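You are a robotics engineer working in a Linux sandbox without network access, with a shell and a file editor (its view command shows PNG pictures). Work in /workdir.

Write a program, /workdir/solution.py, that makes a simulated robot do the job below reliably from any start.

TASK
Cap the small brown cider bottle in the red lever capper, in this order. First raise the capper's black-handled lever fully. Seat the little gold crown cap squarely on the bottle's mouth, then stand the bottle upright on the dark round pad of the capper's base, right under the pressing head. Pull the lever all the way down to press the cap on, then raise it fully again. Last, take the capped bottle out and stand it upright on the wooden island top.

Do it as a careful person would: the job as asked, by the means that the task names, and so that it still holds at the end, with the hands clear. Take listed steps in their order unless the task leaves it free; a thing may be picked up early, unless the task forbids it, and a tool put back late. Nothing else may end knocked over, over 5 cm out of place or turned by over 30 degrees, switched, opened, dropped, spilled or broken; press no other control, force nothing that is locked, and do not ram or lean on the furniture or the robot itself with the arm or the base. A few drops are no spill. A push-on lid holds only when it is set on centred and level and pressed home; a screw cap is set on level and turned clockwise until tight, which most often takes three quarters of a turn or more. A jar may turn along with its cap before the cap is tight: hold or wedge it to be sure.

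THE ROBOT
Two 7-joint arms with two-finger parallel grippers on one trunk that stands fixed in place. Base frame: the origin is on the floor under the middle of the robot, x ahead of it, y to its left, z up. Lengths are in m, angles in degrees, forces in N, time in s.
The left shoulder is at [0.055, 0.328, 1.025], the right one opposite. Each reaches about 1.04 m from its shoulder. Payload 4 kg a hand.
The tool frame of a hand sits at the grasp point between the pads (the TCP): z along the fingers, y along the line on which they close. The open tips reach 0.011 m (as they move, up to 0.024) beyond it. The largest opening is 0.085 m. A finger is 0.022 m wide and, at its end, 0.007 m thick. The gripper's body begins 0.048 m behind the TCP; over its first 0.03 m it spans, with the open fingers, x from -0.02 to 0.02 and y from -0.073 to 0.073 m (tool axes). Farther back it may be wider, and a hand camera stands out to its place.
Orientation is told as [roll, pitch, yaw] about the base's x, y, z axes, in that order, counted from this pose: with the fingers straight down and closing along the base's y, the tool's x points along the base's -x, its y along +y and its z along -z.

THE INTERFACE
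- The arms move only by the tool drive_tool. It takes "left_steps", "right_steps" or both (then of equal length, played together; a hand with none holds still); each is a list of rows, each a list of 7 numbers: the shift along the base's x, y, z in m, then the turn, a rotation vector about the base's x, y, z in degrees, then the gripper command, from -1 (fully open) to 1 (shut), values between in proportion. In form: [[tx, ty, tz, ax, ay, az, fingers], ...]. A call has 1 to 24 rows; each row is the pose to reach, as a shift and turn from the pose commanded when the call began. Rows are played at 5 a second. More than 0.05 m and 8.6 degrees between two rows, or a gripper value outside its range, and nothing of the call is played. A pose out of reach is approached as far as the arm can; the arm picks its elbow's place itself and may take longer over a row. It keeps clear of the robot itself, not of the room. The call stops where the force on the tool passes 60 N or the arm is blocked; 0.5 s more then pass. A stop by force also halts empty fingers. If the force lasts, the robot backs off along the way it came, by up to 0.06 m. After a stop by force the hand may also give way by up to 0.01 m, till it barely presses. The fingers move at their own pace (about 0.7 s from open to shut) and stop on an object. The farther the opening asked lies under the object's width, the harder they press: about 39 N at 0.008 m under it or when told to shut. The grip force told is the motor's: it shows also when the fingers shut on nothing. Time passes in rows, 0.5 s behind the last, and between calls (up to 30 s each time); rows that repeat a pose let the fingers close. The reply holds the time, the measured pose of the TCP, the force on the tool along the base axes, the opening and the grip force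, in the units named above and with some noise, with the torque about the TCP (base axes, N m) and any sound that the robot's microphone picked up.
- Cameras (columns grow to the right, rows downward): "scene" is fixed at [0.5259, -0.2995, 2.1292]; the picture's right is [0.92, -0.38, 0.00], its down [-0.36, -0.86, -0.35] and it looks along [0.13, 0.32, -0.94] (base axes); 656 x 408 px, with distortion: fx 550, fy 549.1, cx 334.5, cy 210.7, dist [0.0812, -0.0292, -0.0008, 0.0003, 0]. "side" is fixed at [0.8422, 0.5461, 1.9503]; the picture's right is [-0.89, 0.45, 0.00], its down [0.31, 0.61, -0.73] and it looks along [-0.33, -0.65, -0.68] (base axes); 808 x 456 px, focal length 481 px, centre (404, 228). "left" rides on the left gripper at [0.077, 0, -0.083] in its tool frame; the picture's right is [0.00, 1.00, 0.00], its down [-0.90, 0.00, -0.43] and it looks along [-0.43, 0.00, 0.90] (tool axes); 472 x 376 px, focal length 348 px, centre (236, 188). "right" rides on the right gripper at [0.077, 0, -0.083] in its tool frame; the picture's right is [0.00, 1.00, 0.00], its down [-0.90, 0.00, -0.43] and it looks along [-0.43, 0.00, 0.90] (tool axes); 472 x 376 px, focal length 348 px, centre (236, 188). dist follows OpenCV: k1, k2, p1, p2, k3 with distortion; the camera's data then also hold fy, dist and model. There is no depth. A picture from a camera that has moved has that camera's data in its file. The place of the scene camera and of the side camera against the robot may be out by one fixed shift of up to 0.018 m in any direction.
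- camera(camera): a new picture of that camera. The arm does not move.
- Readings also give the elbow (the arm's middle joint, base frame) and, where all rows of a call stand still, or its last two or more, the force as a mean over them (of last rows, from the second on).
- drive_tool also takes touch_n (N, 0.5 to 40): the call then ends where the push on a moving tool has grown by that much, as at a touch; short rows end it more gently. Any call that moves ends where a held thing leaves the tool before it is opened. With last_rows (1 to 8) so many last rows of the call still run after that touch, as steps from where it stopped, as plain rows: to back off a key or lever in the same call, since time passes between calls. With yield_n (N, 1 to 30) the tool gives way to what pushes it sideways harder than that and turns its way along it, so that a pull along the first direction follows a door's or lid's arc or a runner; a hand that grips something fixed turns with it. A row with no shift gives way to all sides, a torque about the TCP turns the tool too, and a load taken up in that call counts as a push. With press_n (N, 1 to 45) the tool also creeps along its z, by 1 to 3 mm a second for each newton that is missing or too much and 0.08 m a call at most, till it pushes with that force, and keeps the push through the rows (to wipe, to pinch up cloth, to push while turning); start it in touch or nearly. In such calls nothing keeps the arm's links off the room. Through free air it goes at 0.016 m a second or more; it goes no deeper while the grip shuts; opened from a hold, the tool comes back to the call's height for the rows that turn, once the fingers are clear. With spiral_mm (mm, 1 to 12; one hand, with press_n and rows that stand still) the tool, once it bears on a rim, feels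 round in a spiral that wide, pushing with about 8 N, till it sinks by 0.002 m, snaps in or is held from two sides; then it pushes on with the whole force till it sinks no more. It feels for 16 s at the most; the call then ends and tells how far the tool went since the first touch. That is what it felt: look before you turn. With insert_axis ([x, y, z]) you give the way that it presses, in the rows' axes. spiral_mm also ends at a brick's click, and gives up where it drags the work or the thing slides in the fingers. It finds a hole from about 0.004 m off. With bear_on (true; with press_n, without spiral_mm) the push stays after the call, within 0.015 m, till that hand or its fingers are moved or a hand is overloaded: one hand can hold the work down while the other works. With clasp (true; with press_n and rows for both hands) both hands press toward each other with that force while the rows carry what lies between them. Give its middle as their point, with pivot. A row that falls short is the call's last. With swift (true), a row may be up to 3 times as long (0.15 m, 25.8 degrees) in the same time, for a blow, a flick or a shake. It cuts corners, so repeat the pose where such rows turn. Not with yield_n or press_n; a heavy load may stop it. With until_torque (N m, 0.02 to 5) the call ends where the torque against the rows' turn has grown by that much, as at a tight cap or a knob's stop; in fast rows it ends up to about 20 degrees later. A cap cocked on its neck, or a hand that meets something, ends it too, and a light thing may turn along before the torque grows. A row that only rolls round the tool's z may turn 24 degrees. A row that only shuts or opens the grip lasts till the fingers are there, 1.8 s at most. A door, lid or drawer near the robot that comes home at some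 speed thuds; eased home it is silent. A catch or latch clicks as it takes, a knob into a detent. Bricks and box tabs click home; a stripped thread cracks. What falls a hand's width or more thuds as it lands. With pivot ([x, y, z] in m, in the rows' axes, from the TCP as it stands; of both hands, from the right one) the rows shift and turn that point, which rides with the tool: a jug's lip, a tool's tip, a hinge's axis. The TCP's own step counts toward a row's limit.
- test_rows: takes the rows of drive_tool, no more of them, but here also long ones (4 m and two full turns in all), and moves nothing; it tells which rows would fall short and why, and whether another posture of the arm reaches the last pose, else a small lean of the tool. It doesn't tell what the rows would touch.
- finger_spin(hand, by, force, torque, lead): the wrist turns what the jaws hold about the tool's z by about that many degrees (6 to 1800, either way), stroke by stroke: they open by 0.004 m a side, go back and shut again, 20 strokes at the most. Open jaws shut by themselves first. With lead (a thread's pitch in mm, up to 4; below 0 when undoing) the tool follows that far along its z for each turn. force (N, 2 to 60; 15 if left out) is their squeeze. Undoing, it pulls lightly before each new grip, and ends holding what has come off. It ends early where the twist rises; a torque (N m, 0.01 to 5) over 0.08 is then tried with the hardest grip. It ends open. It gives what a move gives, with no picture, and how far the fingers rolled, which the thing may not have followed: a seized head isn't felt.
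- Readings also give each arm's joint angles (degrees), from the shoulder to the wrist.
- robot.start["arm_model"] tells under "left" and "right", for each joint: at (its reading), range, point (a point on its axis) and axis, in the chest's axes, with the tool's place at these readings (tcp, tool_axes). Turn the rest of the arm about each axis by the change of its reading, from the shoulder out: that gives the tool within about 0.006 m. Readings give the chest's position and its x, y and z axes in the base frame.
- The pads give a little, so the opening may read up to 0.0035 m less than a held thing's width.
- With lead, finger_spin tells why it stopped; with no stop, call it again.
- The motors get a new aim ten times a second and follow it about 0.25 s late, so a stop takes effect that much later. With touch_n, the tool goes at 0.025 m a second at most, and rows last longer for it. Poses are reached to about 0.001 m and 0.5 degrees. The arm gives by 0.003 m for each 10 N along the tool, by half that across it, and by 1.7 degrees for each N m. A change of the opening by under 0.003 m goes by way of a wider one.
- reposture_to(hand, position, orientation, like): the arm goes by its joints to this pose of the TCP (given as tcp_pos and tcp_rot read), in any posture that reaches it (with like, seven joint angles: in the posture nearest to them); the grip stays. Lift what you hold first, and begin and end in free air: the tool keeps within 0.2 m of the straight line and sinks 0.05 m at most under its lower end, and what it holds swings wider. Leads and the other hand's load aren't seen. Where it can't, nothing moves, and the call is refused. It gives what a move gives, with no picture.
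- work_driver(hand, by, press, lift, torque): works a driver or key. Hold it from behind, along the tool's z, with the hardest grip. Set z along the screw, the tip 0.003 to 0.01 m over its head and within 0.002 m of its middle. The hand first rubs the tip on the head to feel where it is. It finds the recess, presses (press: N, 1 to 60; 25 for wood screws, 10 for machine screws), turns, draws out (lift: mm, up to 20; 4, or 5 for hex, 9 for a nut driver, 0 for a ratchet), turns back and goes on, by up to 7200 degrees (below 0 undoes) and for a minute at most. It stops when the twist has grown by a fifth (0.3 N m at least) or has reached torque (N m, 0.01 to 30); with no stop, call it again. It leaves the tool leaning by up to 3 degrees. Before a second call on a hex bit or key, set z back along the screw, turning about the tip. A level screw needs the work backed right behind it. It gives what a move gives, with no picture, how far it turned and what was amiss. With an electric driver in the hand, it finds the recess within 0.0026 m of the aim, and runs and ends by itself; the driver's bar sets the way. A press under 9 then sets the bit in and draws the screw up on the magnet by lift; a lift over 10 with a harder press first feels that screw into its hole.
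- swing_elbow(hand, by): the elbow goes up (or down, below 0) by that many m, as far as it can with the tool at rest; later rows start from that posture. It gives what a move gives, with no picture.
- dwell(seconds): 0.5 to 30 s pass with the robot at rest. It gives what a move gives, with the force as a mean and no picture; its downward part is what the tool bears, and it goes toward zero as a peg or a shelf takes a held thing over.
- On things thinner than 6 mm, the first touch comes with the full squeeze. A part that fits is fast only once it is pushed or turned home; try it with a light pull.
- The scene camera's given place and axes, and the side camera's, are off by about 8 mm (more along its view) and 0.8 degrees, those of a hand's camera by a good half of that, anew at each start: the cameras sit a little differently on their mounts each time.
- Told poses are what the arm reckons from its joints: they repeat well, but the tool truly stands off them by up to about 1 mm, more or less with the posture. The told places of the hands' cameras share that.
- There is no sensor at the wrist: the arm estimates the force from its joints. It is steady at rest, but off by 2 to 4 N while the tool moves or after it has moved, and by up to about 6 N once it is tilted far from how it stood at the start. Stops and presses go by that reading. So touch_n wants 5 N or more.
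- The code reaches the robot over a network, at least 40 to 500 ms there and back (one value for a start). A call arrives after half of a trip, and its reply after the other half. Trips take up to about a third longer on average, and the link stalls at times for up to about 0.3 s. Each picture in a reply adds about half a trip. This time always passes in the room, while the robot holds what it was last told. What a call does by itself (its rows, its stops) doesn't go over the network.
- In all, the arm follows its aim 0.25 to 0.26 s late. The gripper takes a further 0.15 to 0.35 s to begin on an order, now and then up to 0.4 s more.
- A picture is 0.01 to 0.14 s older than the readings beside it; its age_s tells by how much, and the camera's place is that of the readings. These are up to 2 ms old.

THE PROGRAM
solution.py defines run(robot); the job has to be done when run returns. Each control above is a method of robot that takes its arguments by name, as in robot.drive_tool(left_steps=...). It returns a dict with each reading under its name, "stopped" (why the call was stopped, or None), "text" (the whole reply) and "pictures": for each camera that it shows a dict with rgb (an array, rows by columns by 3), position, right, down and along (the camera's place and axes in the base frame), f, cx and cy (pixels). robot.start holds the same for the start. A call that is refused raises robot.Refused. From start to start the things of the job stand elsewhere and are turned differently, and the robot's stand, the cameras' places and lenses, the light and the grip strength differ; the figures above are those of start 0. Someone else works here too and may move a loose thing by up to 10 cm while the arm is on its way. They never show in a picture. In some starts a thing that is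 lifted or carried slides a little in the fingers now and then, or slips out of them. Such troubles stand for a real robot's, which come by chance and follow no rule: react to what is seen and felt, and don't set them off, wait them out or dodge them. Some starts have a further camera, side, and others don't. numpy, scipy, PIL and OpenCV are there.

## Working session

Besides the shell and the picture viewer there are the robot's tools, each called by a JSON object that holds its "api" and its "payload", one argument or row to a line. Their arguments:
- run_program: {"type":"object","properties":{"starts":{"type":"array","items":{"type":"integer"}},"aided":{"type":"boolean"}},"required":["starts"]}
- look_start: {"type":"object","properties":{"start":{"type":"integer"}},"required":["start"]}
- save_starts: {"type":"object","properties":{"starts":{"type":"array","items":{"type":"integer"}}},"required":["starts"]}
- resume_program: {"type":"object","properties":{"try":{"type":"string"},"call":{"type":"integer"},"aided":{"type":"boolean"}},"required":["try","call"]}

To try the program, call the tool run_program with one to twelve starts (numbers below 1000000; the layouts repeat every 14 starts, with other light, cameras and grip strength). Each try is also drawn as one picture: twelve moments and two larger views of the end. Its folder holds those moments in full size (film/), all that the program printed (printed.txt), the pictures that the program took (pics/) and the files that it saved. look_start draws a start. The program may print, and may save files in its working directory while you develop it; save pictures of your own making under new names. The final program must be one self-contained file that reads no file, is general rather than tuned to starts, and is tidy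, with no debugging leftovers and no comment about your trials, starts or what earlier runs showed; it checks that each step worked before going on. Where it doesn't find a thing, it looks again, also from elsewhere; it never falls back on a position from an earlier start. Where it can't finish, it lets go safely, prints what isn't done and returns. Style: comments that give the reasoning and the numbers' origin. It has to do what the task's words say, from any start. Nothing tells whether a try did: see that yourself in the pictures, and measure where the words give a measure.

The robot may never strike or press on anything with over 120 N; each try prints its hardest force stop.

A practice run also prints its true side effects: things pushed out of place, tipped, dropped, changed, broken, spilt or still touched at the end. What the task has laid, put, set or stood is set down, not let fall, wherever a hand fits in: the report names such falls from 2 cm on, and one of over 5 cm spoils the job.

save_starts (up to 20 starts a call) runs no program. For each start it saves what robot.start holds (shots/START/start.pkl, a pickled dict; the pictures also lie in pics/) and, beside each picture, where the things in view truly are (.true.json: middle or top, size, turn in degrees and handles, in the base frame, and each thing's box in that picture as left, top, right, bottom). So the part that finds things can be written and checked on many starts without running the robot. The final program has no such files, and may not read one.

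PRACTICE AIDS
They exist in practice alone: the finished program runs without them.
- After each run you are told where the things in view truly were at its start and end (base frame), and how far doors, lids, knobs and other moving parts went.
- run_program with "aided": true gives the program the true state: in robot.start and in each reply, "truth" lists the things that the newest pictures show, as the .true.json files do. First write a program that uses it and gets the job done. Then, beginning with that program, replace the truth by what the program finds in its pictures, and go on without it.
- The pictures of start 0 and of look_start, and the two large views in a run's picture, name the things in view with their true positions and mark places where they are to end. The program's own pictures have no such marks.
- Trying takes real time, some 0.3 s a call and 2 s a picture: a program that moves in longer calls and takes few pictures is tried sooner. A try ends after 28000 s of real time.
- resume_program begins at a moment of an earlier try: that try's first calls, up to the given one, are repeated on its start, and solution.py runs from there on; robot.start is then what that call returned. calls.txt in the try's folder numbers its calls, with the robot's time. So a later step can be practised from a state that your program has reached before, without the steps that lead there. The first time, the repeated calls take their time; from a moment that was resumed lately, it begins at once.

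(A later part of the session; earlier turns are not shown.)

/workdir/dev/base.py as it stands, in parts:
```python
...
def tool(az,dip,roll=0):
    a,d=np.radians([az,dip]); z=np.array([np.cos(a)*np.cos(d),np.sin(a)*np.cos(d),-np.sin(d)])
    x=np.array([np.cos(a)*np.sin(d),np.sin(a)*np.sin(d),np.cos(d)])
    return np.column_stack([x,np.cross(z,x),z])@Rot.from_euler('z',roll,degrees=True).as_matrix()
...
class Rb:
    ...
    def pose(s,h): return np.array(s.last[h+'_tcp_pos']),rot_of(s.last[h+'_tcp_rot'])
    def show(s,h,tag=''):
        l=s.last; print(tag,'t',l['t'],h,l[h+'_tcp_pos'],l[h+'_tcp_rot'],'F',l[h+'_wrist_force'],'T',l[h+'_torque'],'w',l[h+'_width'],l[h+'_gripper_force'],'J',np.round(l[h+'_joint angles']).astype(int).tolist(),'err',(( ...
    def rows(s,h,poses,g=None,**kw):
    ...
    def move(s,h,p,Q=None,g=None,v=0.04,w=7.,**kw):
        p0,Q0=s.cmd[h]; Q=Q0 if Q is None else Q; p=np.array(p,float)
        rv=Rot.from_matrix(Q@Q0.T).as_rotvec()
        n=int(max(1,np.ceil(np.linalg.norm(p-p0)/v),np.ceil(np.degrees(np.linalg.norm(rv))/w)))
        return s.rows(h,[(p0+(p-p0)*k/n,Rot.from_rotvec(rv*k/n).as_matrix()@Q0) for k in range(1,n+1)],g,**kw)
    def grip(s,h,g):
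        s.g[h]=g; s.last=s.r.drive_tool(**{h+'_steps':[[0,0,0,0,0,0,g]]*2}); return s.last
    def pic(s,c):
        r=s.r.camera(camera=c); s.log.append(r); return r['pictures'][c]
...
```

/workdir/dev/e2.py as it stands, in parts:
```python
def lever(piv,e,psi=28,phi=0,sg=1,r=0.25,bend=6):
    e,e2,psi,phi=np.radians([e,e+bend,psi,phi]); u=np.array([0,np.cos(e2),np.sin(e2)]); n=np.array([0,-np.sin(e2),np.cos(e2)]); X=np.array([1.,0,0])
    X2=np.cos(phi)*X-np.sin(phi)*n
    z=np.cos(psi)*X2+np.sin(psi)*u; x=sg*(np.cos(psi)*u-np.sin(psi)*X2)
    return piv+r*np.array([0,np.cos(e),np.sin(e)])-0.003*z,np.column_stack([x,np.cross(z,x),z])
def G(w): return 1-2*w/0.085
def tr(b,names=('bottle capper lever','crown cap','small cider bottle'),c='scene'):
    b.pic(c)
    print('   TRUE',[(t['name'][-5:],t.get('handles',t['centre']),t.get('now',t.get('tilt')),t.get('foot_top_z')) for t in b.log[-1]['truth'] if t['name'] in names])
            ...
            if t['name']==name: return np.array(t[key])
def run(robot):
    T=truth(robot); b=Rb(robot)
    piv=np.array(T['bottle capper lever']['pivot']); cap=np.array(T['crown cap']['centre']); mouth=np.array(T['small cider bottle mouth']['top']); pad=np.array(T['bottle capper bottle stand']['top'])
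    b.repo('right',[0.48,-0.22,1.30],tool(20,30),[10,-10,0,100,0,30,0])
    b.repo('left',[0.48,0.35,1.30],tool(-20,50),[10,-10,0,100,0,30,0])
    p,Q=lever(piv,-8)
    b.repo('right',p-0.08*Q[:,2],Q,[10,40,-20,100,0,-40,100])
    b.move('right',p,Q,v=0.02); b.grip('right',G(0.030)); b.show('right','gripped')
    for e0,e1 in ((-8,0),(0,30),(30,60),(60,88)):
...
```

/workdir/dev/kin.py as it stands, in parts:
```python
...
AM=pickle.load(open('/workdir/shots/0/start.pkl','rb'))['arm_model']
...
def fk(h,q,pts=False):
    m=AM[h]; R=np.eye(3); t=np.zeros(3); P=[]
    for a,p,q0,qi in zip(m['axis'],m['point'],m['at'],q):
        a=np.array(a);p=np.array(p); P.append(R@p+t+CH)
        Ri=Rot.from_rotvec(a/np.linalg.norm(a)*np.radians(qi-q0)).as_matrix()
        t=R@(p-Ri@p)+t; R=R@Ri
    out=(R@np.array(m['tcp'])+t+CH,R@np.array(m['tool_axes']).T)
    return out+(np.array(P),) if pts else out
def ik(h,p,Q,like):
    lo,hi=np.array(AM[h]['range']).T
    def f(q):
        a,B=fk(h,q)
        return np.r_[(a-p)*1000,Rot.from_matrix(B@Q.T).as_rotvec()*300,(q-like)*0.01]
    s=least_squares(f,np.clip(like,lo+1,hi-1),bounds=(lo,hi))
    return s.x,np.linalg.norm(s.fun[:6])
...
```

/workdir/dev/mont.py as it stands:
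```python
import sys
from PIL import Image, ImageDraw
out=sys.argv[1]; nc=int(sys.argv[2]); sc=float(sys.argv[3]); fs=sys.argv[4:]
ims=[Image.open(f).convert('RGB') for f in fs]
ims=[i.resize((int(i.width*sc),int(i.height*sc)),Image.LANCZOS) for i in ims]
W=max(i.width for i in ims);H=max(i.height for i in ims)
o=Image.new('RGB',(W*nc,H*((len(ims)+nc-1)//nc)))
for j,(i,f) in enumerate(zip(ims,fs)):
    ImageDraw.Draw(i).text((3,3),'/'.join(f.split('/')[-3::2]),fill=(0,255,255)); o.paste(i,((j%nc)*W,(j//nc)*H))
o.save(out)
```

{"api": "run_program", "payload": {
  "starts": [0],
  "aided": true
}}

```text
start 0: the program ran to its end; ended at 139 s after 87 calls; force stops 0; side effects: none; picture: runs/006_start0/film.png
truly, at the start (base frame, m): bottle capper lever middle [0.77, -0.033, 1.13], turned to 10.0 degrees (shut -88.0, open 10.0); crown cap middle [0.599, -0.027, 0.863], turned -116.0 degrees; small cider bottle mouth top [0.606, 0.166, 1.1], turned 10.0 degrees; small cider bottle middle [0.606, 0.166, 0.98], turned 10.0 degrees; bottle capper bottle stand top [0.77, -0.11, 0.88], turned -180.0 degrees; bottling island top [0.6, 0.0, 0.86], turned 90.0 degrees
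truly, at the end (base frame, m): bottle capper lever middle [0.77, -0.182, 1.324], turned to -85.9 degrees (shut -88.0, open 10.0); crown cap middle [0.77, -0.11, 1.123], turned -113.0 degrees; small cider bottle mouth top [0.771, -0.11, 1.12], turned 14.0 degrees; small cider bottle middle [0.771, -0.11, 1.0], turned 14.0 degrees; bottle capper bottle stand top [0.77, -0.11, 0.88], turned -180.0 degrees; bottling island top [0.6, 0.0, 0.86], turned 90.0 degrees; cider vat tap middle [0.904, 0.28, 1.055], turned to 0.0 degrees (shut 0.0, open 60.0); tasting glass middle [0.887, 0.28, 0.903], turned 90.0 degrees; bottling island middle top drawer middle [0.656, 0.12, 0.732], slid to 0.0 (shut 0.0, open 0.19); bottle capper middle [0.77, -0.04, 1.017], turned -180.0 degrees
truly, parts that move: bottle capper lever turns from -88 (shut) to 10 (open) degrees: 10 at the start, -87.8 to 10 on the way, -85.9 at the end; cider vat tap turns from 0 (shut) to 60 (open) degrees: 0 at the start, 0 to 0 on the way, 0 at the end; bottling island middle top drawer slides from 0 (shut) to 190 (open) mm: 0 at the start, 0 to 0 on the way, 0 at the end; cider vat lid turns from 0 (shut) to 100 (open) degrees: -0 at the start, -0 to -0 on the way, -0 at the end; bottling island right top drawer slides from 0 (shut) to 190 (open) mm: -0 at the start, -0 to -0 on the way, -0 at the end; bottling island middle middle drawer slides from 0 (shut) to 190 (open) mm: 0 at the start, 0 to 0 on the way, 0 at the end
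.6, -61.7] F [0.9, -1.5, -2.4] T [0.5, -0.14, 0.51] w 0.0304 0.1 J [19, 40, -16, 93, -3, -45, 97] err [ 0.3 -0.8  0. ]
   TRUE [('lever', [[0.77, 0.07, 1.163]], 1.4, None), ('n cap', [0.77, -0.11, 1.123], 1, [1.12, 1.126]), ('ottle', [0.771, -0.11, 1.0], 0, [0.88, 1.12])]
-2 t 123.0 right [0.768, 0.0525, 1.1554] [92.2, 3.8, -61.8] F [0.8, -2.5, 2.5] T [0.27, -0.1, 0.67] w 0.0308 2.1 J [19, 40, -15, 93, -3, -44, 98] err [ 0.6 -0.9  4.2]
   TRUE [('lever', [[0.77, 0.07, 1.161]], 1.8, None), ('n cap', [0.77, -0.11, 1.122], 1, [1.119, 1.126]), ('ottle', [0.771, -0.11, 1.0], 0, [0.88, 1.12])]
-4 t 124.8 right [0.7681, 0.0522, 1.1538] [92.0, 2.0, -61.9] F [1.8, -0.3, 7.4] T [0.48, -0.1, 0.31] w 0.0315 4.1 J [20, 40, -14, 93, -3, -44, 99] err [ 0.7 -0.8 11.3]
   TRUE [('lever', [[0.77, 0.07, 1.159]], 2.1, None), ('n cap', [0.77, -0.11, 1.122], 1, [1.119, 1.126]), ('ottle', [0.771, -0.11, 1.0], 0, [0.88, 1.12])]
-6 t 126.5 right [0.7681, 0.0517, 1.1525] [91.7, 0.3, -62.2] F [0.6, -1.7, 13.4] T [0.54, -0.13, 0.29] w 0.0325 7.3 J [20, 40, -13, 93, -3, -44, 101] err [ 0.7 -0.5 18.6]
   TRUE [('lever', [[0.77, 0.07, 1.158]], 2.4, None), ('n cap', [0.77, -0.11, 1.122], 2, [1.118, 1.125]), ('ottle', [0.771, -0.11, 1.0], 0, [0.88, 1.12])]
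-8 t 128.2 right [0.7684, 0.0513, 1.151] [91.2, -1.2, -62.0] F [2.3, 0.0, 18.6] T [0.75, 0.03, 0.39] w 0.0329 9.8 J [20, 39, -13, 93, -3, -43, 101] err [ 1.   0.1 25.7]
   TRUE [('lever', [[0.77, 0.07, 1.156]], 2.7, None), ('n cap', [0.77, -0.11, 1.121], 2, [1.118, 1.125]), ('ottle', [0.771, -0.11, 1.0], 0, [0.88, 1.12])]
-10 t 130.0 right [0.7688, 0.051, 1.1494] [91.2, -3.1, -62.2] F [3.7, 1.4, 25.2] T [0.43, 0.13, 0.43] w 0.0336 12.5 J [21, 39, -12, 93, -3, -44, 103] err [ 1.4  1.2 32.7]
   TRUE [('lever', [[0.77, 0.07, 1.155]], 3.1, None), ('n cap', [0.77, -0.111, 1.121], 3, [1.117, 1.125]), ('ottle', [0.771, -0.11, 1.0], 0, [0.88, 1.12])]
STOP stopped in row 4 (right hand): the arm was blocked (hand on something outside); the commanded pose is now the measured one
-12 t 132.2 right [0.7687, 0.0501, 1.156] [91.5, -4.8, -61.9] F [-1.1, -1.5, 4.8] T [0.36, 0.03, 0.38] w 0.0312 3.4 J [21, 39, -12, 93, -2, -43, 104] err [0. 0. 0.]
   TRUE [('lever', [[0.77, 0.07, 1.16]], 2.0, None), ('n cap', [0.77, -0.11, 1.122], 1, [1.119, 1.126]), ('ottle', [0.771, -0.11, 1.0], 0, [0.88, 1.12])]
   TRUE [('lever', [[0.77, -0.185, 1.425]], -85.9, None), ('n cap', [0.77, -0.11, 1.123], 0, [1.12, 1.126]), ('ottle', [0.771, -0.11, 1.0], 0, [0.88, 1.12])]
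```

```bash
cd /workdir && grep -n "" runs/006_start0/printed.txt | sed -n 9,44p | cut -c1-230; python3 dev/mont.py pics/a.png 4 0.8 $(ls runs/006_start0/pics/*.png | grep -v /000_ | grep -v scene | sed -n '3,20p'); grep -n "" runs/006_start0/calls.txt | tail -32 | head -12
```

```text
9:   TRUE [('lever', [[0.77, -0.185, 1.425]], -85.9, None), ('n cap', [0.599, -0.027, 0.863], 0, [0.86, 0.866]), ('ottle', [0.606, 0.166, 0.98], 0, [0.86, 1.1])]
10:top t 41.3 right [0.7671, -0.1946, 1.4084] [-167.8, 61.1, 11.1] F [0.2, 0.0, -2.3] T [0.19, -0.25, 0.37] w 0.03 0.2 J [-8, 32, -42, 91, -18, -66, 36] err [-0.3  0.3 -0.2]
11:   TRUE [('lever', [[0.77, -0.193, 1.425]], -87.6, None), ('n cap', [0.599, -0.027, 0.863], 0, [0.86, 0.866]), ('ottle', [0.606, 0.166, 0.98], 0, [0.86, 1.1])]
12:   TRUE [('lever', [[0.77, -0.194, 1.425]], -87.8, None), ('n cap', [0.599, -0.027, 0.863], 0, [0.86, 0.866]), ('ottle', [0.606, 0.166, 0.98], 0, [0.86, 1.1])]
13: t 46.5 right [0.5995, -0.3012, 1.3502] [-167.4, 61.4, 11.5] F [0.8, -0.6, -2.3] T [0.18, -0.13, 0.15] w 0.0851 0.0 J [-28, 12, -42, 129, -11, -79, 10] err [-0.5 -1.2  0.2]
14:view t 52.9 left [0.5694, -0.0129, 0.9258] [0.0, 25.1, 155.2] F [0.8, -0.1, -0.1] T [-0.01, 0.07, 0.16] w 0.0401 0.1 J [41, 32, 7, 92, 2, 32, -12] err [0.5 0.1 0.6]
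15:view t 54.1 left [0.5694, -0.0129, 0.9258] [0.0, 25.1, 155.2] F [0.9, -0.3, 0.0] T [0.01, 0.07, 0.18] w 0.0401 0.1 J [41, 32, 7, 92, 2, 32, -12] err [0.5 0.1 0.6]
16:at cap t 56.5 left [0.596, -0.026, 0.8877] [0.0, 25.1, 155.2] F [-0.2, -0.5, 0.0] T [0.03, 0.03, 0.18] w 0.0401 0.1 J [40, 38, 7, 88, 0, 29, -11] err [-0.3 -0.3  1. ]
17:-0.002 t 58.0 left [0.5957, -0.0257, 0.8827] [0.0, 25.1, 155.2] F [-0.6, -1.3, -0.4] T [0.03, -0.15, 0.2] w 0.0401 0.1 J [40, 39, 7, 89, 0, 28, -11] err [-0.6  0.   1. ]
18:gripped t 61.1 left [0.5957, -0.026, 0.8847] [0.0, 25.1, 155.2] F [-1.4, -0.5, 0.8] T [0.03, -0.21, 0.13] w 0.0308 37.9 J [40, 38, 7, 88, 0, 28, -11] err [-0.6 -0.3  0.8]
19: t 62.8 left [0.5962, -0.0259, 0.9151] [0.0, 25.1, 155.2] F [0.4, -1.4, 0.3] T [0.16, 0.01, 0.02] w 0.0308 37.8 J [40, 36, 7, 86, 0, 33, -11] err [-0.1 -0.2  1.2]
20:   TRUE [('lever', [[0.77, -0.194, 1.425]], -87.8, None), ('n cap', [0.599, -0.027, 0.893], 0, [0.89, 0.896]), ('ottle', [0.606, 0.166, 0.98], 0, [0.86, 1.1])]
21:   TRUE [('lever', [[0.77, -0.194, 1.425]], -87.8, None), ('n cap', [0.574, 0.182, 1.123], 0, [1.12, 1.126]), ('ottle', [0.606, 0.166, 0.98], 0, [0.86, 1.1])]
22:   TRUE [('lever', [[0.77, -0.194, 1.425]], -87.8, None), ('n cap', [0.606, 0.167, 1.106], 0, [1.103, 1.109]), ('ottle', [0.606, 0.166, 0.98], 0, [0.86, 1.1])]
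23: t 69.0 left [0.6034, 0.1674, 1.1279] [0.0, 25.1, 155.2] F [-0.6, -0.4, -0.2] T [-0.03, -0.03, 0.08] w 0.0308 38.3 J [19, 17, 7, 77, -8, 62, 14] err [0.1 0.1 1. ]
24:0.004 t 70.7 left [0.6032, 0.1672, 1.1249] [0.1, 25.2, 155.3] F [-0.4, -0.2, 2.4] T [-0.05, -0.16, 0.04] w 0.0308 37.9 J [19, 17, 7, 77, -8, 61, 14] err [-0.1 -0.1  2. ]
25:0.002 t 72.2 left [0.6032, 0.1671, 1.1249] [0.1, 25.3, 155.3] F [-1.0, 0.4, 4.6] T [-0.09, -0.14, 0.06] w 0.0308 38.1 J [19, 17, 7, 77, -8, 61, 14] err [-0.1 -0.2  4. ]
26:   TRUE [('lever', [[0.77, -0.194, 1.425]], -87.8, None), ('n cap', [0.605, 0.167, 1.103], 0, [1.1, 1.106]), ('ottle', [0.606, 0.166, 0.98], 0, [0.86, 1.1])]
27:   TRUE [('lever', [[0.77, -0.194, 1.425]], -87.8, None), ('n cap', [0.605, 0.167, 1.103], 0, [1.1, 1.106]), ('ottle', [0.606, 0.166, 0.98], 0, [0.86, 1.1])]
28:bottle t 87.1 left [0.6033, 0.169, 0.967] [-0.1, 74.9, 124.7] F [1.5, -2.2, -2.6] T [-0.38, -0.07, -0.05] w 0.0616 39.1 J [-11, 41, 2, 119, -106, 70, 160] err [-0.5 -0.2  1. ]
29:lifted t 90.2 left [0.6036, 0.1688, 1.0019] [0.0, 74.8, 124.8] F [0.0, -1.4, -6.3] T [-0.17, 0.08, -0.01] w 0.0616 38.9 J [-11, 36, 3, 119, -104, 68, 154] err [-0.2 -0.4  0.9]
30:   TRUE [('lever', [[0.77, -0.194, 1.425]], -87.8, None), ('n cap', [0.605, 0.166, 1.138], 0, [1.135, 1.141]), ('ottle', [0.606, 0.166, 1.015], 0, [0.895, 1.135])]
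31:down t 98.8 left [0.7683, -0.107, 0.987] [-0.3, 74.8, 124.6] F [0.8, -2.5, 0.4] T [0.1, 0.14, 0.23] w 0.0608 36.2 J [17, 53, -4, 79, -120, 38, 140] err [ 0.5 -0.2  3. ]
32:   TRUE [('lever', [[0.77, -0.194, 1.425]], -87.8, None), ('n cap', [0.77, -0.11, 1.123], 0, [1.12, 1.126]), ('ottle', [0.771, -0.11, 1.0], 0, [0.88, 1.12])]
33: t 105.7 left [0.5495, 0.2506, 1.1012] [-0.3, 75.0, 124.8] F [0.4, -1.8, -1.7] T [-0.28, -0.02, 0.0] w 0.0851 0.1 J [-20, 21, 9, 118, -87, 77, 138] err [-0.5  0.6  1.2]
34:gripped t 111.0 right [0.7681, -0.1951, 1.4088] [-167.4, 61.3, 11.3] F [0.5, -2.0, -2.5] T [0.11, -0.15, 0.33] w 0.0304 0.0 J [-8, 31, -41, 91, -18, -65, 35] err [ 0.7 -0.2  0.2]
35:12 t 115.0 right [0.7673, 0.0486, 1.2093] [98.5, 15.6, -60.6] F [2.5, 0.2, -3.0] T [0.22, -0.01, 0.55] w 0.0308 1.1 J [16, 39, -20, 92, -4, -48, 90] err [-0.1  0.4 -2.2]
36:   TRUE [('lever', [[0.77, 0.065, 1.211]], -9.1, None), ('n cap', [0.77, -0.11, 1.123], 0, [1.12, 1.126]), ('ottle', [0.771, -0.11, 1.0], 0, [0.88, 1.12])]
37:6 t 116.7 right [0.7681, 0.0515, 1.1849] [95.5, 10.5, -61.3] F [2.8, -0.7, -4.9] T [0.12, -0.2, 0.27] w 0.0308 1.6 J [17, 39, -18, 92, -4, -46, 94] err [ 0.7 -0.8 -0.9]
38:4 t 118.2 right [0.7669, 0.0534, 1.1768] [94.5, 8.8, -61.4] F [-0.4, -2.0, -3.7] T [0.54, -0.21, 0.56] w 0.0304 0.5 J [18, 39, -17, 92, -4, -46, 95] err [-0.5  0.4 -0.4]
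39:2 t 119.8 right [0.768, 0.0526, 1.1676] [93.5, 7.0, -61.6] F [2.6, -3.3, -3.7] T [0.55, -0.06, 0.59] w 0.0304 0.6 J [18, 40, -16, 93, -3, -45, 96] err [ 0.6 -0.9 -0.9]
40:0 t 121.3 right [0.7677, 0.0528, 1.1599] [92.7, 5.6, -61.7] F [0.9, -1.5, -2.4] T [0.5, -0.14, 0.51] w 0.0304 0.1 J [19, 40, -16, 93, -3, -45, 97] err [ 0.3 -0.8  0. ]
41:   TRUE [('lever', [[0.77, 0.07, 1.163]], 1.4, None), ('n cap', [0.77, -0.11, 1.123], 1, [1.12, 1.126]), ('ottle', [0.771, -0.11, 1.0], 0, [0.88, 1.12])]
42:-2 t 123.0 right [0.768, 0.0525, 1.1554] [92.2, 3.8, -61.8] F [0.8, -2.5, 2.5] T [0.27, -0.1, 0.67] w 0.0308 2.1 J [19, 40, -15, 93, -3, -44, 98] err [ 0.6 -0.9  4.2]
43:   TRUE [('lever', [[0.77, 0.07, 1.161]], 1.8, None), ('n cap', [0.77, -0.11, 1.122], 1, [1.119, 1.126]), ('ottle', [0.771, -0.11, 1.0], 0, [0.88, 1.12])]
44:-4 t 124.8 right [0.7681, 0.0522, 1.1538] [92.0, 2.0, -61.9] F [1.8, -0.3, 7.4] T [0.48, -0.1, 0.31] w 0.0315 4.1 J [20, 40, -14, 93, -3, -44, 99] err [ 0.7 -0.8 11.3]
56:56 95.8 s camera
57:57 97.7 s drive_tool
58:58 98.8 s drive_tool
59:59 100.9 s drive_tool
60:60 102.7 s drive_tool
61:61 102.9 s camera
62:62 103.2 s camera
63:63 105.7 s drive_tool
64:64 107.2 s drive_tool
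65:65 108.9 s drive_tool
66:66 111.0 s drive_tool
67:67 115.0 s drive_tool
```

View /workdir/pics/a.png

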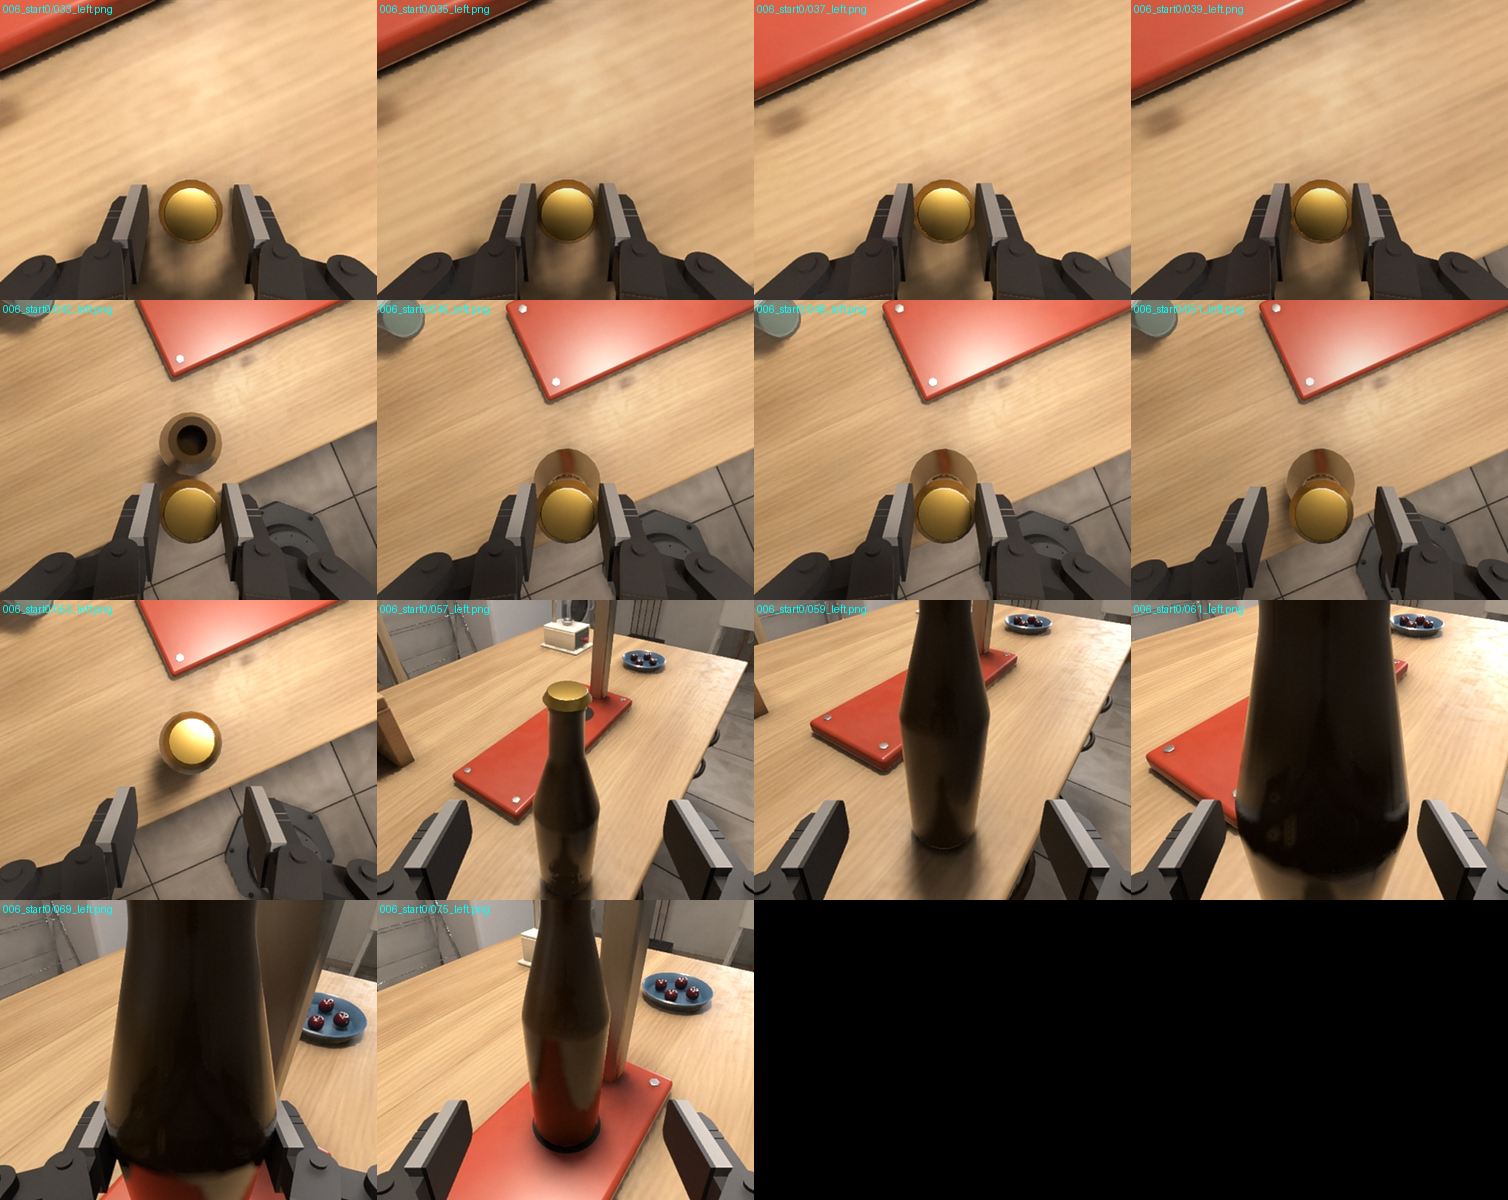

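```bash
cd /workdir && python3 - <<'E'
s=open('dev/e2.py').read()
s=s[:s.index('def run(')]
open('dev/e2h.py','w').write(s)
E
cat > dev/e3.py <<'E'
def extra(b):
    known=('tcp_pos','tcp_rot','wrist_force','torque','width','gripper_force','joint angles','elbow','chest','t:')
    print('   |',[l for l in b.last['text'].split('\n') if not any(k in l.split(':')[0]+':' for k in known)])
def run(robot):
    b=Rb(robot); piv=np.array([0.77,-0.195,1.16]); b.g['right']=G(0.030)
    b.rows('right',[lever(piv,e) for e in np.arange(11,-6,-1)],touch_n=6); b.show('right','touch'); extra(b); tr(b)
    for f in (10,20,30,40,45):
        try:
            b.last=robot.drive_tool(right_steps=[[0,0,0,0,0,0,G(0.030)]]*12,press_n=f,insert_axis=[0,0,-1]); b.show('right',f); extra(b); tr(b)
        except robot.Refused as e: print('refused',e); break
    b.cmd['right']=b.pose('right')
    b.rows('right',[lever(piv,e) for e in np.linspace(0,90,24)[1:]]); extra(b); tr(b)
    b.grip('right',-1); p,Q=b.pose('right'); b.move('right',p-0.08*Q[:,2]); b.move('right',[0.6,-0.3,1.35])
    Q=tool(-55,15); c=np.array([0.77,-0.11,1.123])
    b.move('left',c-0.1*Q[:,2]+[0,0,0.012],Q,g=G(0.05)); b.pic('left'); b.move('left',c-0.014*Q[:,2]+[0,0,0.0105],v=0.01); b.pic('left')
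    b.grip('left',1); b.show('left'); p=b.cmd['left'][0]; b.move('left',p+[0,0,0.012],v=0.002); b.show('left'); extra(b); tr(b,c='left')
E
cat dev/base.py dev/e2h.py dev/e3.py > solution.py
```

```text
(no output)
```

{"api": "resume_program", "payload": {
  "try": "006_start0",
  "call": 67,
  "aided": true
}}

```text
start 0: the program crashed; ended at 138 s after 13 calls; force stops 0; side effects: capper lever is still touched; picture: runs/007_start0/film.png
truly, at the start (base frame, m): bottle capper lever middle [0.77, -0.033, 1.13], turned to 10.0 degrees (shut -88.0, open 10.0); crown cap middle [0.599, -0.027, 0.863], turned -116.0 degrees; small cider bottle mouth top [0.606, 0.166, 1.1], turned 10.0 degrees; small cider bottle middle [0.606, 0.166, 0.98], turned 10.0 degrees; bottle capper bottle stand top [0.77, -0.11, 0.88], turned -180.0 degrees; bottling island top [0.6, 0.0, 0.86], turned 90.0 degrees
truly, at the end (base frame, m): bottle capper lever middle [0.77, -0.03, 1.153], turned to 2.1 degrees (shut -88.0, open 10.0); crown cap middle [0.77, -0.11, 1.122], turned -113.0 degrees; small cider bottle mouth top [0.771, -0.11, 1.12], turned 14.0 degrees; small cider bottle middle [0.771, -0.11, 1.0], turned 14.0 degrees; bottle capper bottle stand top [0.77, -0.11, 0.88], turned -180.0 degrees; bottling island top [0.6, 0.0, 0.86], turned 90.0 degrees; bottle capper middle [0.77, -0.04, 1.017], turned -180.0 degrees; cider vat tap middle [0.904, 0.28, 1.055], turned to 0.0 degrees (shut 0.0, open 60.0); tasting glass middle [0.887, 0.28, 0.903], turned 90.0 degrees; cider vat middle [1.024, 0.28, 1.112], turned -90.0 degrees; cider vat lid middle [1.045, 0.28, 1.246], turned to -0.0 degrees (shut 0.0, open 100.0); bottling island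 middle top drawer middle [0.656, 0.12, 0.732], slid to 0.0 (shut 0.0, open 0.19); vat stand middle [1.055, 0.28, 0.925], turned -90.0 degrees
truly, parts that move: bottle capper lever turns from -88 (shut) to 10 (open) degrees: 10 at the start, -87.8 to 10 on the way, 2.1 at the end; cider vat tap turns from 0 (shut) to 60 (open) degrees: 0 at the start, 0 to 0 on the way, 0 at the end; bottling island middle top drawer slides from 0 (shut) to 190 (open) mm: 0 at the start, 0 to 0 on the way, 0 at the end; cider vat lid turns from 0 (shut) to 100 (open) degrees: -0 at the start, -0 to -0 on the way, -0 at the end; bottling island right top drawer slides from 0 (shut) to 190 (open) mm: -0 at the start, -0 to -0 on the way, -0 at the end; bottling island middle middle drawer slides from 0 (shut) to 190 (open) mm: 0 at the start, 0 to 0 on the way, 0 at the end
ight_mean force: [3.31, -1.62, 27.5]', "right joints allow a turn about the tool's z of: [360.0, -260.0]", 'stops so far: 1', 'stopped in row 12 (right hand): the arm was blocked (hand on something outside); the commanded pose is now the measured one']
   TRUE [('lever', [[0.77, 0.07, 1.159]], 2.1, None), ('n cap', [0.77, -0.11, 1.122], 1, [1.119, 1.126]), ('ottle', [0.771, -0.11, 1.0], 0, [0.88, 1.12])]
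40 t 133.6 right [0.77, 0.0527, 1.1533] [98.8, 0.8, -62.2] F [0.3, -2.7, 6.0] T [0.37, -0.05, 0.35] w 0.0315 3.8 J [22, 44, -11, 94, -1, -56, 98] err [ 2.   0.6 -2.6]
   | ['left_mean force: [-0.04, -1.33, -0.88]', 'right_mean force: [0.87, -1.7, 26.72]', "right joints allow a turn about the tool's z of: [360.0, -260.0]", 'stops so far: 2', 'stopped in row 12 (right hand): the arm was blocked (hand on something outside); the commanded pose is now the measured one']
   TRUE [('lever', [[0.77, 0.07, 1.159]], 2.1, None), ('n cap', [0.77, -0.11, 1.122], 2, [1.118, 1.126]), ('ottle', [0.771, -0.11, 1.0], 0, [0.88, 1.12])]
45 t 137.5 right [0.7712, 0.0528, 1.1534] [102.4, -0.5, -62.4] F [-0.5, -2.7, 6.6] T [0.1, -0.08, 0.43] w 0.0315 4.7 J [23, 46, -9, 93, 0, -61, 97] err [ 3.2  0.7 -2.5]
   | ['left_mean force: [0.45, -2.05, -1.29]', 'right_mean force: [2.28, -1.29, 29.79]', "right joints allow a turn about the tool's z of: [360.0, -260.0]", 'stops so far: 3', 'stopped in row 12 (right hand): the arm was blocked (hand on something outside); the commanded pose is now the measured one']
   TRUE [('lever', [[0.77, 0.07, 1.159]], 2.2, None), ('n cap', [0.77, -0.11, 1.122], 2, [1.118, 1.126]), ('ottle', [0.771, -0.11, 1.0], 0, [0.88, 1.12])]
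Traceback (most recent call last):
  File "solution.py", line 79, in run
    b.rows('right',[lever(piv,e) for e in np.linspace(0,90,24)[1:]]); extra(b); tr(b)
    ~~~~~~^^^^^^^^^^^^^^^^^^^^^^^^^^^^^^^^^^^^^^^^^^^^^^^^^^^^^^^^^^
  File "solution.py", line 30, in rows
    s.last=s.r.drive_tool(**{h+'_steps':rows},**kw)
           ~~~~~~~~~~~~~~^^^^^^^^^^^^^^^^^^^^^^^^^^
Refused: row 1 steps farther than a row can; nothing moved
```

```bash
cd /workdir && head -12 runs/007_start0/printed.txt | cut -c1-420
```

```text
STOP stopped in row 17 (right hand): the force on the tool changed by as much as was asked; the commanded pose now lies on the row's line, as far along as the tool got
touch t 119.3 right [0.768, 0.0521, 1.1559] [91.8, 1.9, -62.3] F [1.2, -3.5, -0.1] T [0.74, -0.17, 0.4] w 0.0308 1.0 J [20, 39, -14, 93, -4, -44, 100] err [0. 0. 0.]
   | ["right joints allow a turn about the tool's z of: [360.0, -260.0]", "stopped in row 17 (right hand): the force on the tool changed by as much as was asked; the commanded pose now lies on the row's line, as far along as the tool got"]
   TRUE [('lever', [[0.77, 0.07, 1.161]], 1.8, None), ('n cap', [0.77, -0.11, 1.122], 1, [1.119, 1.126]), ('ottle', [0.771, -0.11, 1.0], 0, [0.88, 1.12])]
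10 t 122.6 right [0.7684, 0.0523, 1.1528] [92.4, 2.1, -62.4] F [1.8, -3.3, 10.2] T [0.58, -0.04, 0.5] w 0.0319 6.4 J [20, 40, -14, 93, -4, -45, 100] err [ 0.4  0.2 -3.1]
   | ['left_mean force: [0.45, -2.45, -1.04]', 'right_mean force: [1.88, -3.14, 7.69]', "right joints allow a turn about the tool's z of: [360.0, -260.0]"]
   TRUE [('lever', [[0.77, 0.07, 1.159]], 2.3, None), ('n cap', [0.77, -0.11, 1.122], 2, [1.118, 1.125]), ('ottle', [0.771, -0.11, 1.0], 0, [0.88, 1.12])]
20 t 126.0 right [0.7687, 0.0528, 1.1492] [93.5, 2.2, -62.2] F [2.7, -1.9, 20.0] T [0.62, -0.2, 0.46] w 0.0333 11.1 J [20, 41, -14, 94, -3, -48, 99] err [ 0.7  0.7 -6.7]
   | ['left_mean force: [0.95, -1.89, -1.99]', 'right_mean force: [2.82, -1.48, 17.02]', "right joints allow a turn about the tool's z of: [360.0, -260.0]"]
   TRUE [('lever', [[0.77, 0.07, 1.156]], 2.9, None), ('n cap', [0.77, -0.111, 1.121], 2, [1.117, 1.125]), ('ottle', [0.771, -0.11, 1.0], 0, [0.88, 1.12])]
30 t 129.8 right [0.7689, 0.0526, 1.1538] [95.2, 1.9, -62.2] F [-2.2, -3.1, 5.8] T [0.5, -0.09, 0.5] w 0.0312 3.6 J [21, 41, -13, 94, -2, -50, 98] err [ 0.9  0.5 -2.1]
   | ['left_mean force: [0.56, -1.27, -2.26]', 'right_mean force: [3.31, -1.62, 27.5]', "right joints allow a turn about the tool's z of: [360.0, -260.0]", 'stops so far: 1', 'stopped in row 12 (right hand): the arm was blocked (hand on something outside); the commanded pose is now the measured one']
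```

```bash
cd /workdir && python3 - <<'E'
s=open('dev/e3.py').read()
s=s.replace("(10,20,30,40,45)","(22,)").replace("    b.rows('right',[lever(piv,e) for e in np.linspace(0,90","    b.move('right',*lever(piv,0)); b.rows('right',[lever(piv,e) for e in np.linspace(0,90")
open('dev/e3.py','w').write(s)
E
cat dev/base.py dev/e2h.py dev/e3.py > solution.py
```

```text
(no output)
```

{"api": "resume_program", "payload": {
  "try": "006_start0",
  "call": 67,
  "aided": true
}}

```text
start 0: the program ran to its end; ended at 146 s after 17 calls; force stops 0; side effects: crown cap is still touched; picture: runs/008_start0/film.png
truly, at the start (base frame, m): bottle capper lever middle [0.77, -0.033, 1.13], turned to 10.0 degrees (shut -88.0, open 10.0); crown cap middle [0.599, -0.027, 0.863], turned -116.0 degrees; small cider bottle mouth top [0.606, 0.166, 1.1], turned 10.0 degrees; small cider bottle middle [0.606, 0.166, 0.98], turned 10.0 degrees; bottle capper bottle stand top [0.77, -0.11, 0.88], turned -180.0 degrees; bottling island top [0.6, 0.0, 0.86], turned 90.0 degrees
truly, at the end (base frame, m): bottle capper lever middle [0.77, -0.188, 1.325], turned to -88.0 degrees (shut -88.0, open 10.0); crown cap middle [0.77, -0.11, 1.135], turned -113.0 degrees; small cider bottle mouth top [0.771, -0.11, 1.12], turned 14.0 degrees; small cider bottle middle [0.771, -0.11, 1.0], turned 14.0 degrees; bottling island top [0.6, 0.0, 0.86], turned 90.0 degrees; bottle capper middle [0.77, -0.04, 1.017], turned -180.0 degrees; cider vat tap middle [0.904, 0.28, 1.055], turned to 0.0 degrees (shut 0.0, open 60.0); cherry middle [0.77, -0.423, 0.875], turned -90.0 degrees; cherry stoner plunger middle [1.03, -0.45, 1.098], slid to -0.0 (shut 0.0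, open 0.062); cherry middle [0.742, -0.451, 0.875], turned -90.0 degrees; cherry middle [0.798, -0.451, 0.875], turned -90.0 degrees
truly, parts that move: bottle capper lever turns from -88 (shut) to 10 (open) degrees: 10 at the start, -88 to 10 on the way, -88 at the end; cider vat tap turns from 0 (shut) to 60 (open) degrees: 0 at the start, 0 to 0 on the way, 0 at the end; cider vat lid turns from 0 (shut) to 100 (open) degrees: -0 at the start, -0 to -0 on the way, -0 at the end; bottling island middle top drawer slides from 0 (shut) to 190 (open) mm: 0 at the start, 0 to 0 on the way, 0 at the end; cherry stoner plunger slides from 0 (shut) to 62 (open) mm: -0 at the start, -0 to -0 on the way, -0 at the end
STOP stopped in row 17 (right hand): the force on the tool changed by as much as was asked; the commanded pose now lies on the row's line, as far along as the tool got
touch t 119.3 right [0.768, 0.0521, 1.1559] [91.8, 1.9, -62.3] F [1.2, -3.5, -0.1] T [0.74, -0.17, 0.4] w 0.0308 1.0 J [20, 39, -14, 93, -4, -44, 100] err [0. 0. 0.]
   | ["right joints allow a turn about the tool's z of: [360.0, -260.0]", "stopped in row 17 (right hand): the force on the tool changed by as much as was asked; the commanded pose now lies on the row's line, as far along as the tool got"]
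   TRUE [('lever', [[0.77, 0.07, 1.161]], 1.8, None), ('n cap', [0.77, -0.11, 1.122], 1, [1.119, 1.126]), ('ottle', [0.771, -0.11, 1.0], 0, [0.88, 1.12])]
22 t 122.6 right [0.7688, 0.0525, 1.1491] [93.6, 2.2, -62.2] F [3.1, -2.3, 22.1] T [0.52, 0.02, 0.44] w 0.0333 11.3 J [20, 41, -14, 94, -3, -48, 99] err [ 0.8  0.4 -6.8]
   | ['left_mean force: [0.51, -2.24, -1.16]', 'right_mean force: [3.04, -2.16, 15.44]', "right joints allow a turn about the tool's z of: [360.0, -260.0]"]
   TRUE [('lever', [[0.77, 0.07, 1.156]], 2.9, None), ('n cap', [0.77, -0.111, 1.121], 2, [1.117, 1.125]), ('ottle', [0.771, -0.11, 1.0], 0, [0.88, 1.12])]
   | ["right joints allow a turn about the tool's z of: [340.0, -360.0]"]
   TRUE [('lever', [[0.77, -0.195, 1.425]], -88.0, None), ('n cap', [0.77, -0.11, 1.123], 0, [1.12, 1.126]), ('ottle', [0.771, -0.11, 1.0], 0, [0.88, 1.12])]
 t 143.4 left [0.7623, -0.0978, 1.1366] [-0.3, 74.8, 124.6] F [0.6, -1.6, -0.9] T [-0.15, 0.05, 0.0] w 0.0308 38.8 J [18, 41, -3, 73, -96, 34, 110] err [ 0.1  1.1 -0.5]
 t 145.4 left [0.7625, -0.0981, 1.1488] [-0.3, 74.8, 124.6] F [0.1, -2.4, -1.4] T [-0.07, 0.08, 0.06] w 0.0308 38.7 J [18, 40, -2, 72, -94, 34, 107] err [ 0.3  0.8 -0.3]
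   | ["left joints allow a turn about the tool's z of: [70.0, -280.0]"]
   TRUE [('lever', [[0.77, -0.195, 1.425]], -88.0, None), ('n cap', [0.77, -0.11, 1.135], 0, [1.132, 1.138]), ('ottle', [0.771, -0.11, 1.0], 0, [0.88, 1.12])]
```

```bash
cd /workdir && cat > dev/crop.py <<'E'
import sys
from PIL import Image, ImageDraw
# out scale then: file x0 y0 x1 y1 ...
out=sys.argv[1]; sc=int(sys.argv[2]); a=sys.argv[3:]; ims=[]
for i in range(0,len(a),5):
    x0,y0,x1,y1=map(int,a[i+1:i+5]); im=Image.open(a[i]).convert('RGB').crop((x0,y0,x1,y1)).resize(((x1-x0)*sc,(y1-y0)*sc),Image.BICUBIC)
    d=ImageDraw.Draw(im)
    for x in range((x0+19)//20*20,x1,20): d.line([( (x-x0+.5)*sc,0),((x-x0+.5)*sc,6)],fill=(0,255,255)); d.text(((x-x0+.5)*sc+2,6),str(x),fill=(0,255,255))
    for y in range((y0+19)//20*20,y1,20): d.line([(0,(y-y0+.5)*sc),(6,(y-y0+.5)*sc)],fill=(0,255,255)); d.text((8,(y-y0+.5)*sc-5),str(y),fill=(0,255,255))
    ims.append(im)
o=Image.new('RGB',(sum(i.width for i in ims),max(i.height for i in ims))); x=0
for i in ims: o.paste(i,(x,0)); x+=i.width
o.save(out)
E
python3 dev/crop.py pics/a.png 4 runs/003_start0/pics/012_left.png 10 235 140 376 runs/003_start0/pics/012_left.png 340 235 470 376 runs/003_start0/pics/025_right.png 200 80 290 360 runs/006_start0/pics/057_left.png 195 90 285 170
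```

```text
(no output)
```

View /workdir/pics/a.png

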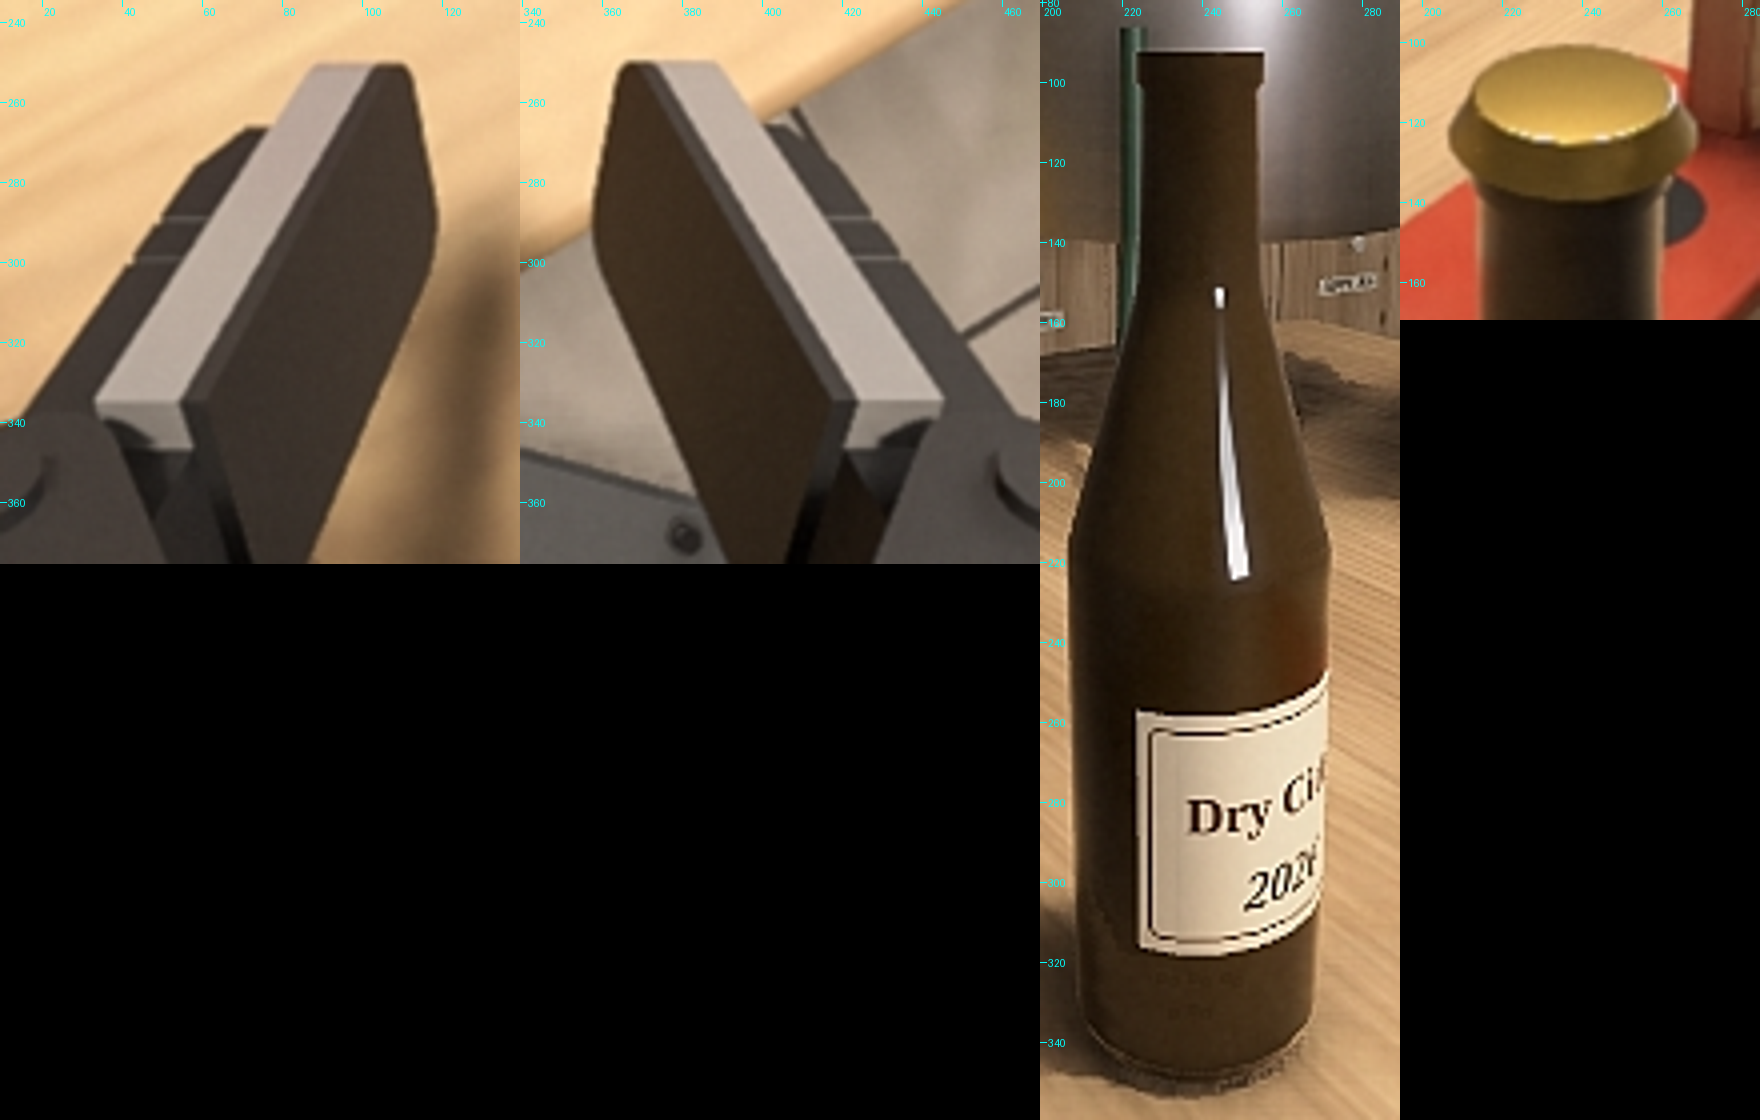

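```bash
cd /workdir && cat > dev/k3.py <<'E'
import sys; sys.path.insert(0,'dev')
from kin import *
np.set_printoptions(precision=3,suppress=True,linewidth=200)
H={}
for n,h,p,Q,like in [('Ls','left',[.47,.27,1.30],tool(-15,40),[15,-15,0,95,0,50,0]),('Ll','left',[.52,.33,1.26],tool(-58,15),[-35,10,0,110,80,-70,-30]),
    ('Rs','right',[.46,-.27,1.30],tool(18,32),[10,-20,0,100,0,40,0]),('Rl','right',[.50,-.27,1.44],tool(10,-22),[10,-20,0,125,0,-40,0])]:
    q,e=ik(h,np.array(p),Q,np.array(like,float)); H[n]=q; print(n,q.round(),round(e,2),fk(h,q,True)[2][3])
for h,a,b in (('left',AM['left']['at'],H['Ls']),('left',H['Ls'],H['Ll']),('right',AM['right']['at'],H['Rs']),('right',H['Rs'],H['Rl'])):
    print(h,np.array([fk(h,np.array(a)*(1-k)+b*k)[0] for k in np.linspace(0,1,7)]).round(2).tolist())
for s in range(3):
    st=pickle.load(open(f'shots/{s}/start.pkl','rb'))
    for h in ('left','right'):
        m=st['arm_model'][h]; T=np.array(m['tool_axes']).T; p=st['pictures'][h]
        print(T.T@(p['position']-np.array(m['tcp'])-st['chest position']),T.T@p['along'],p['f'],p['rgb'].shape)
E
python3 dev/k3.py
```

```text
Ls [ 17. -18.  10.  94.  -5.  54.  10.] 0.0 [-0.062  0.373  1.425]
Ll [-37.  13.   4.  95. 106. -94. -71.] 0.0 [0.132 0.391 1.435]
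Rs [ 22. -24.  14. 104.  -7.  43.  15.] 0.0 [-0.096 -0.399  1.41 ]
Rl [ 12. -20.   5. 128.   6. -40.  -4.] 0.0 [-0.078 -0.365  1.421]
left [[0.37, 0.34, 1.13], [0.39, 0.33, 1.15], [0.41, 0.31, 1.18], [0.42, 0.3, 1.21], [0.43, 0.29, 1.25], [0.45, 0.28, 1.28], [0.47, 0.27, 1.3]]
left [[0.47, 0.27, 1.3], [0.57, 0.38, 1.37], [0.62, 0.44, 1.46], [0.65, 0.43, 1.49], [0.65, 0.38, 1.45], [0.62, 0.34, 1.36], [0.52, 0.33, 1.26]]
right [[0.37, -0.34, 1.13], [0.39, -0.32, 1.15], [0.4, -0.31, 1.19], [0.41, -0.3, 1.22], [0.42, -0.29, 1.26], [0.44, -0.28, 1.29], [0.46, -0.27, 1.3]]
right [[0.46, -0.27, 1.3], [0.49, -0.28, 1.32], [0.51, -0.29, 1.34], [0.53, -0.29, 1.36], [0.53, -0.29, 1.39], [0.52, -0.28, 1.42], [0.5, -0.27, 1.44]]
[ 0.076  0.    -0.082] [-0.431 -0.001  0.902] 347.5 (376, 472, 3)
[ 0.077  0.001 -0.084] [-0.431 -0.001  0.902] 347.5 (376, 472, 3)
[ 0.077 -0.    -0.083] [-0.43  -0.     0.903] 347.5 (376, 472, 3)
[ 0.077 -0.001 -0.084] [-0.43   0.     0.903] 347.5 (376, 472, 3)
[ 0.077 -0.    -0.083] [-0.431  0.001  0.902] 347.5 (376, 472, 3)
[ 0.076 -0.    -0.084] [-0.431  0.001  0.902] 347.5 (376, 472, 3)
```

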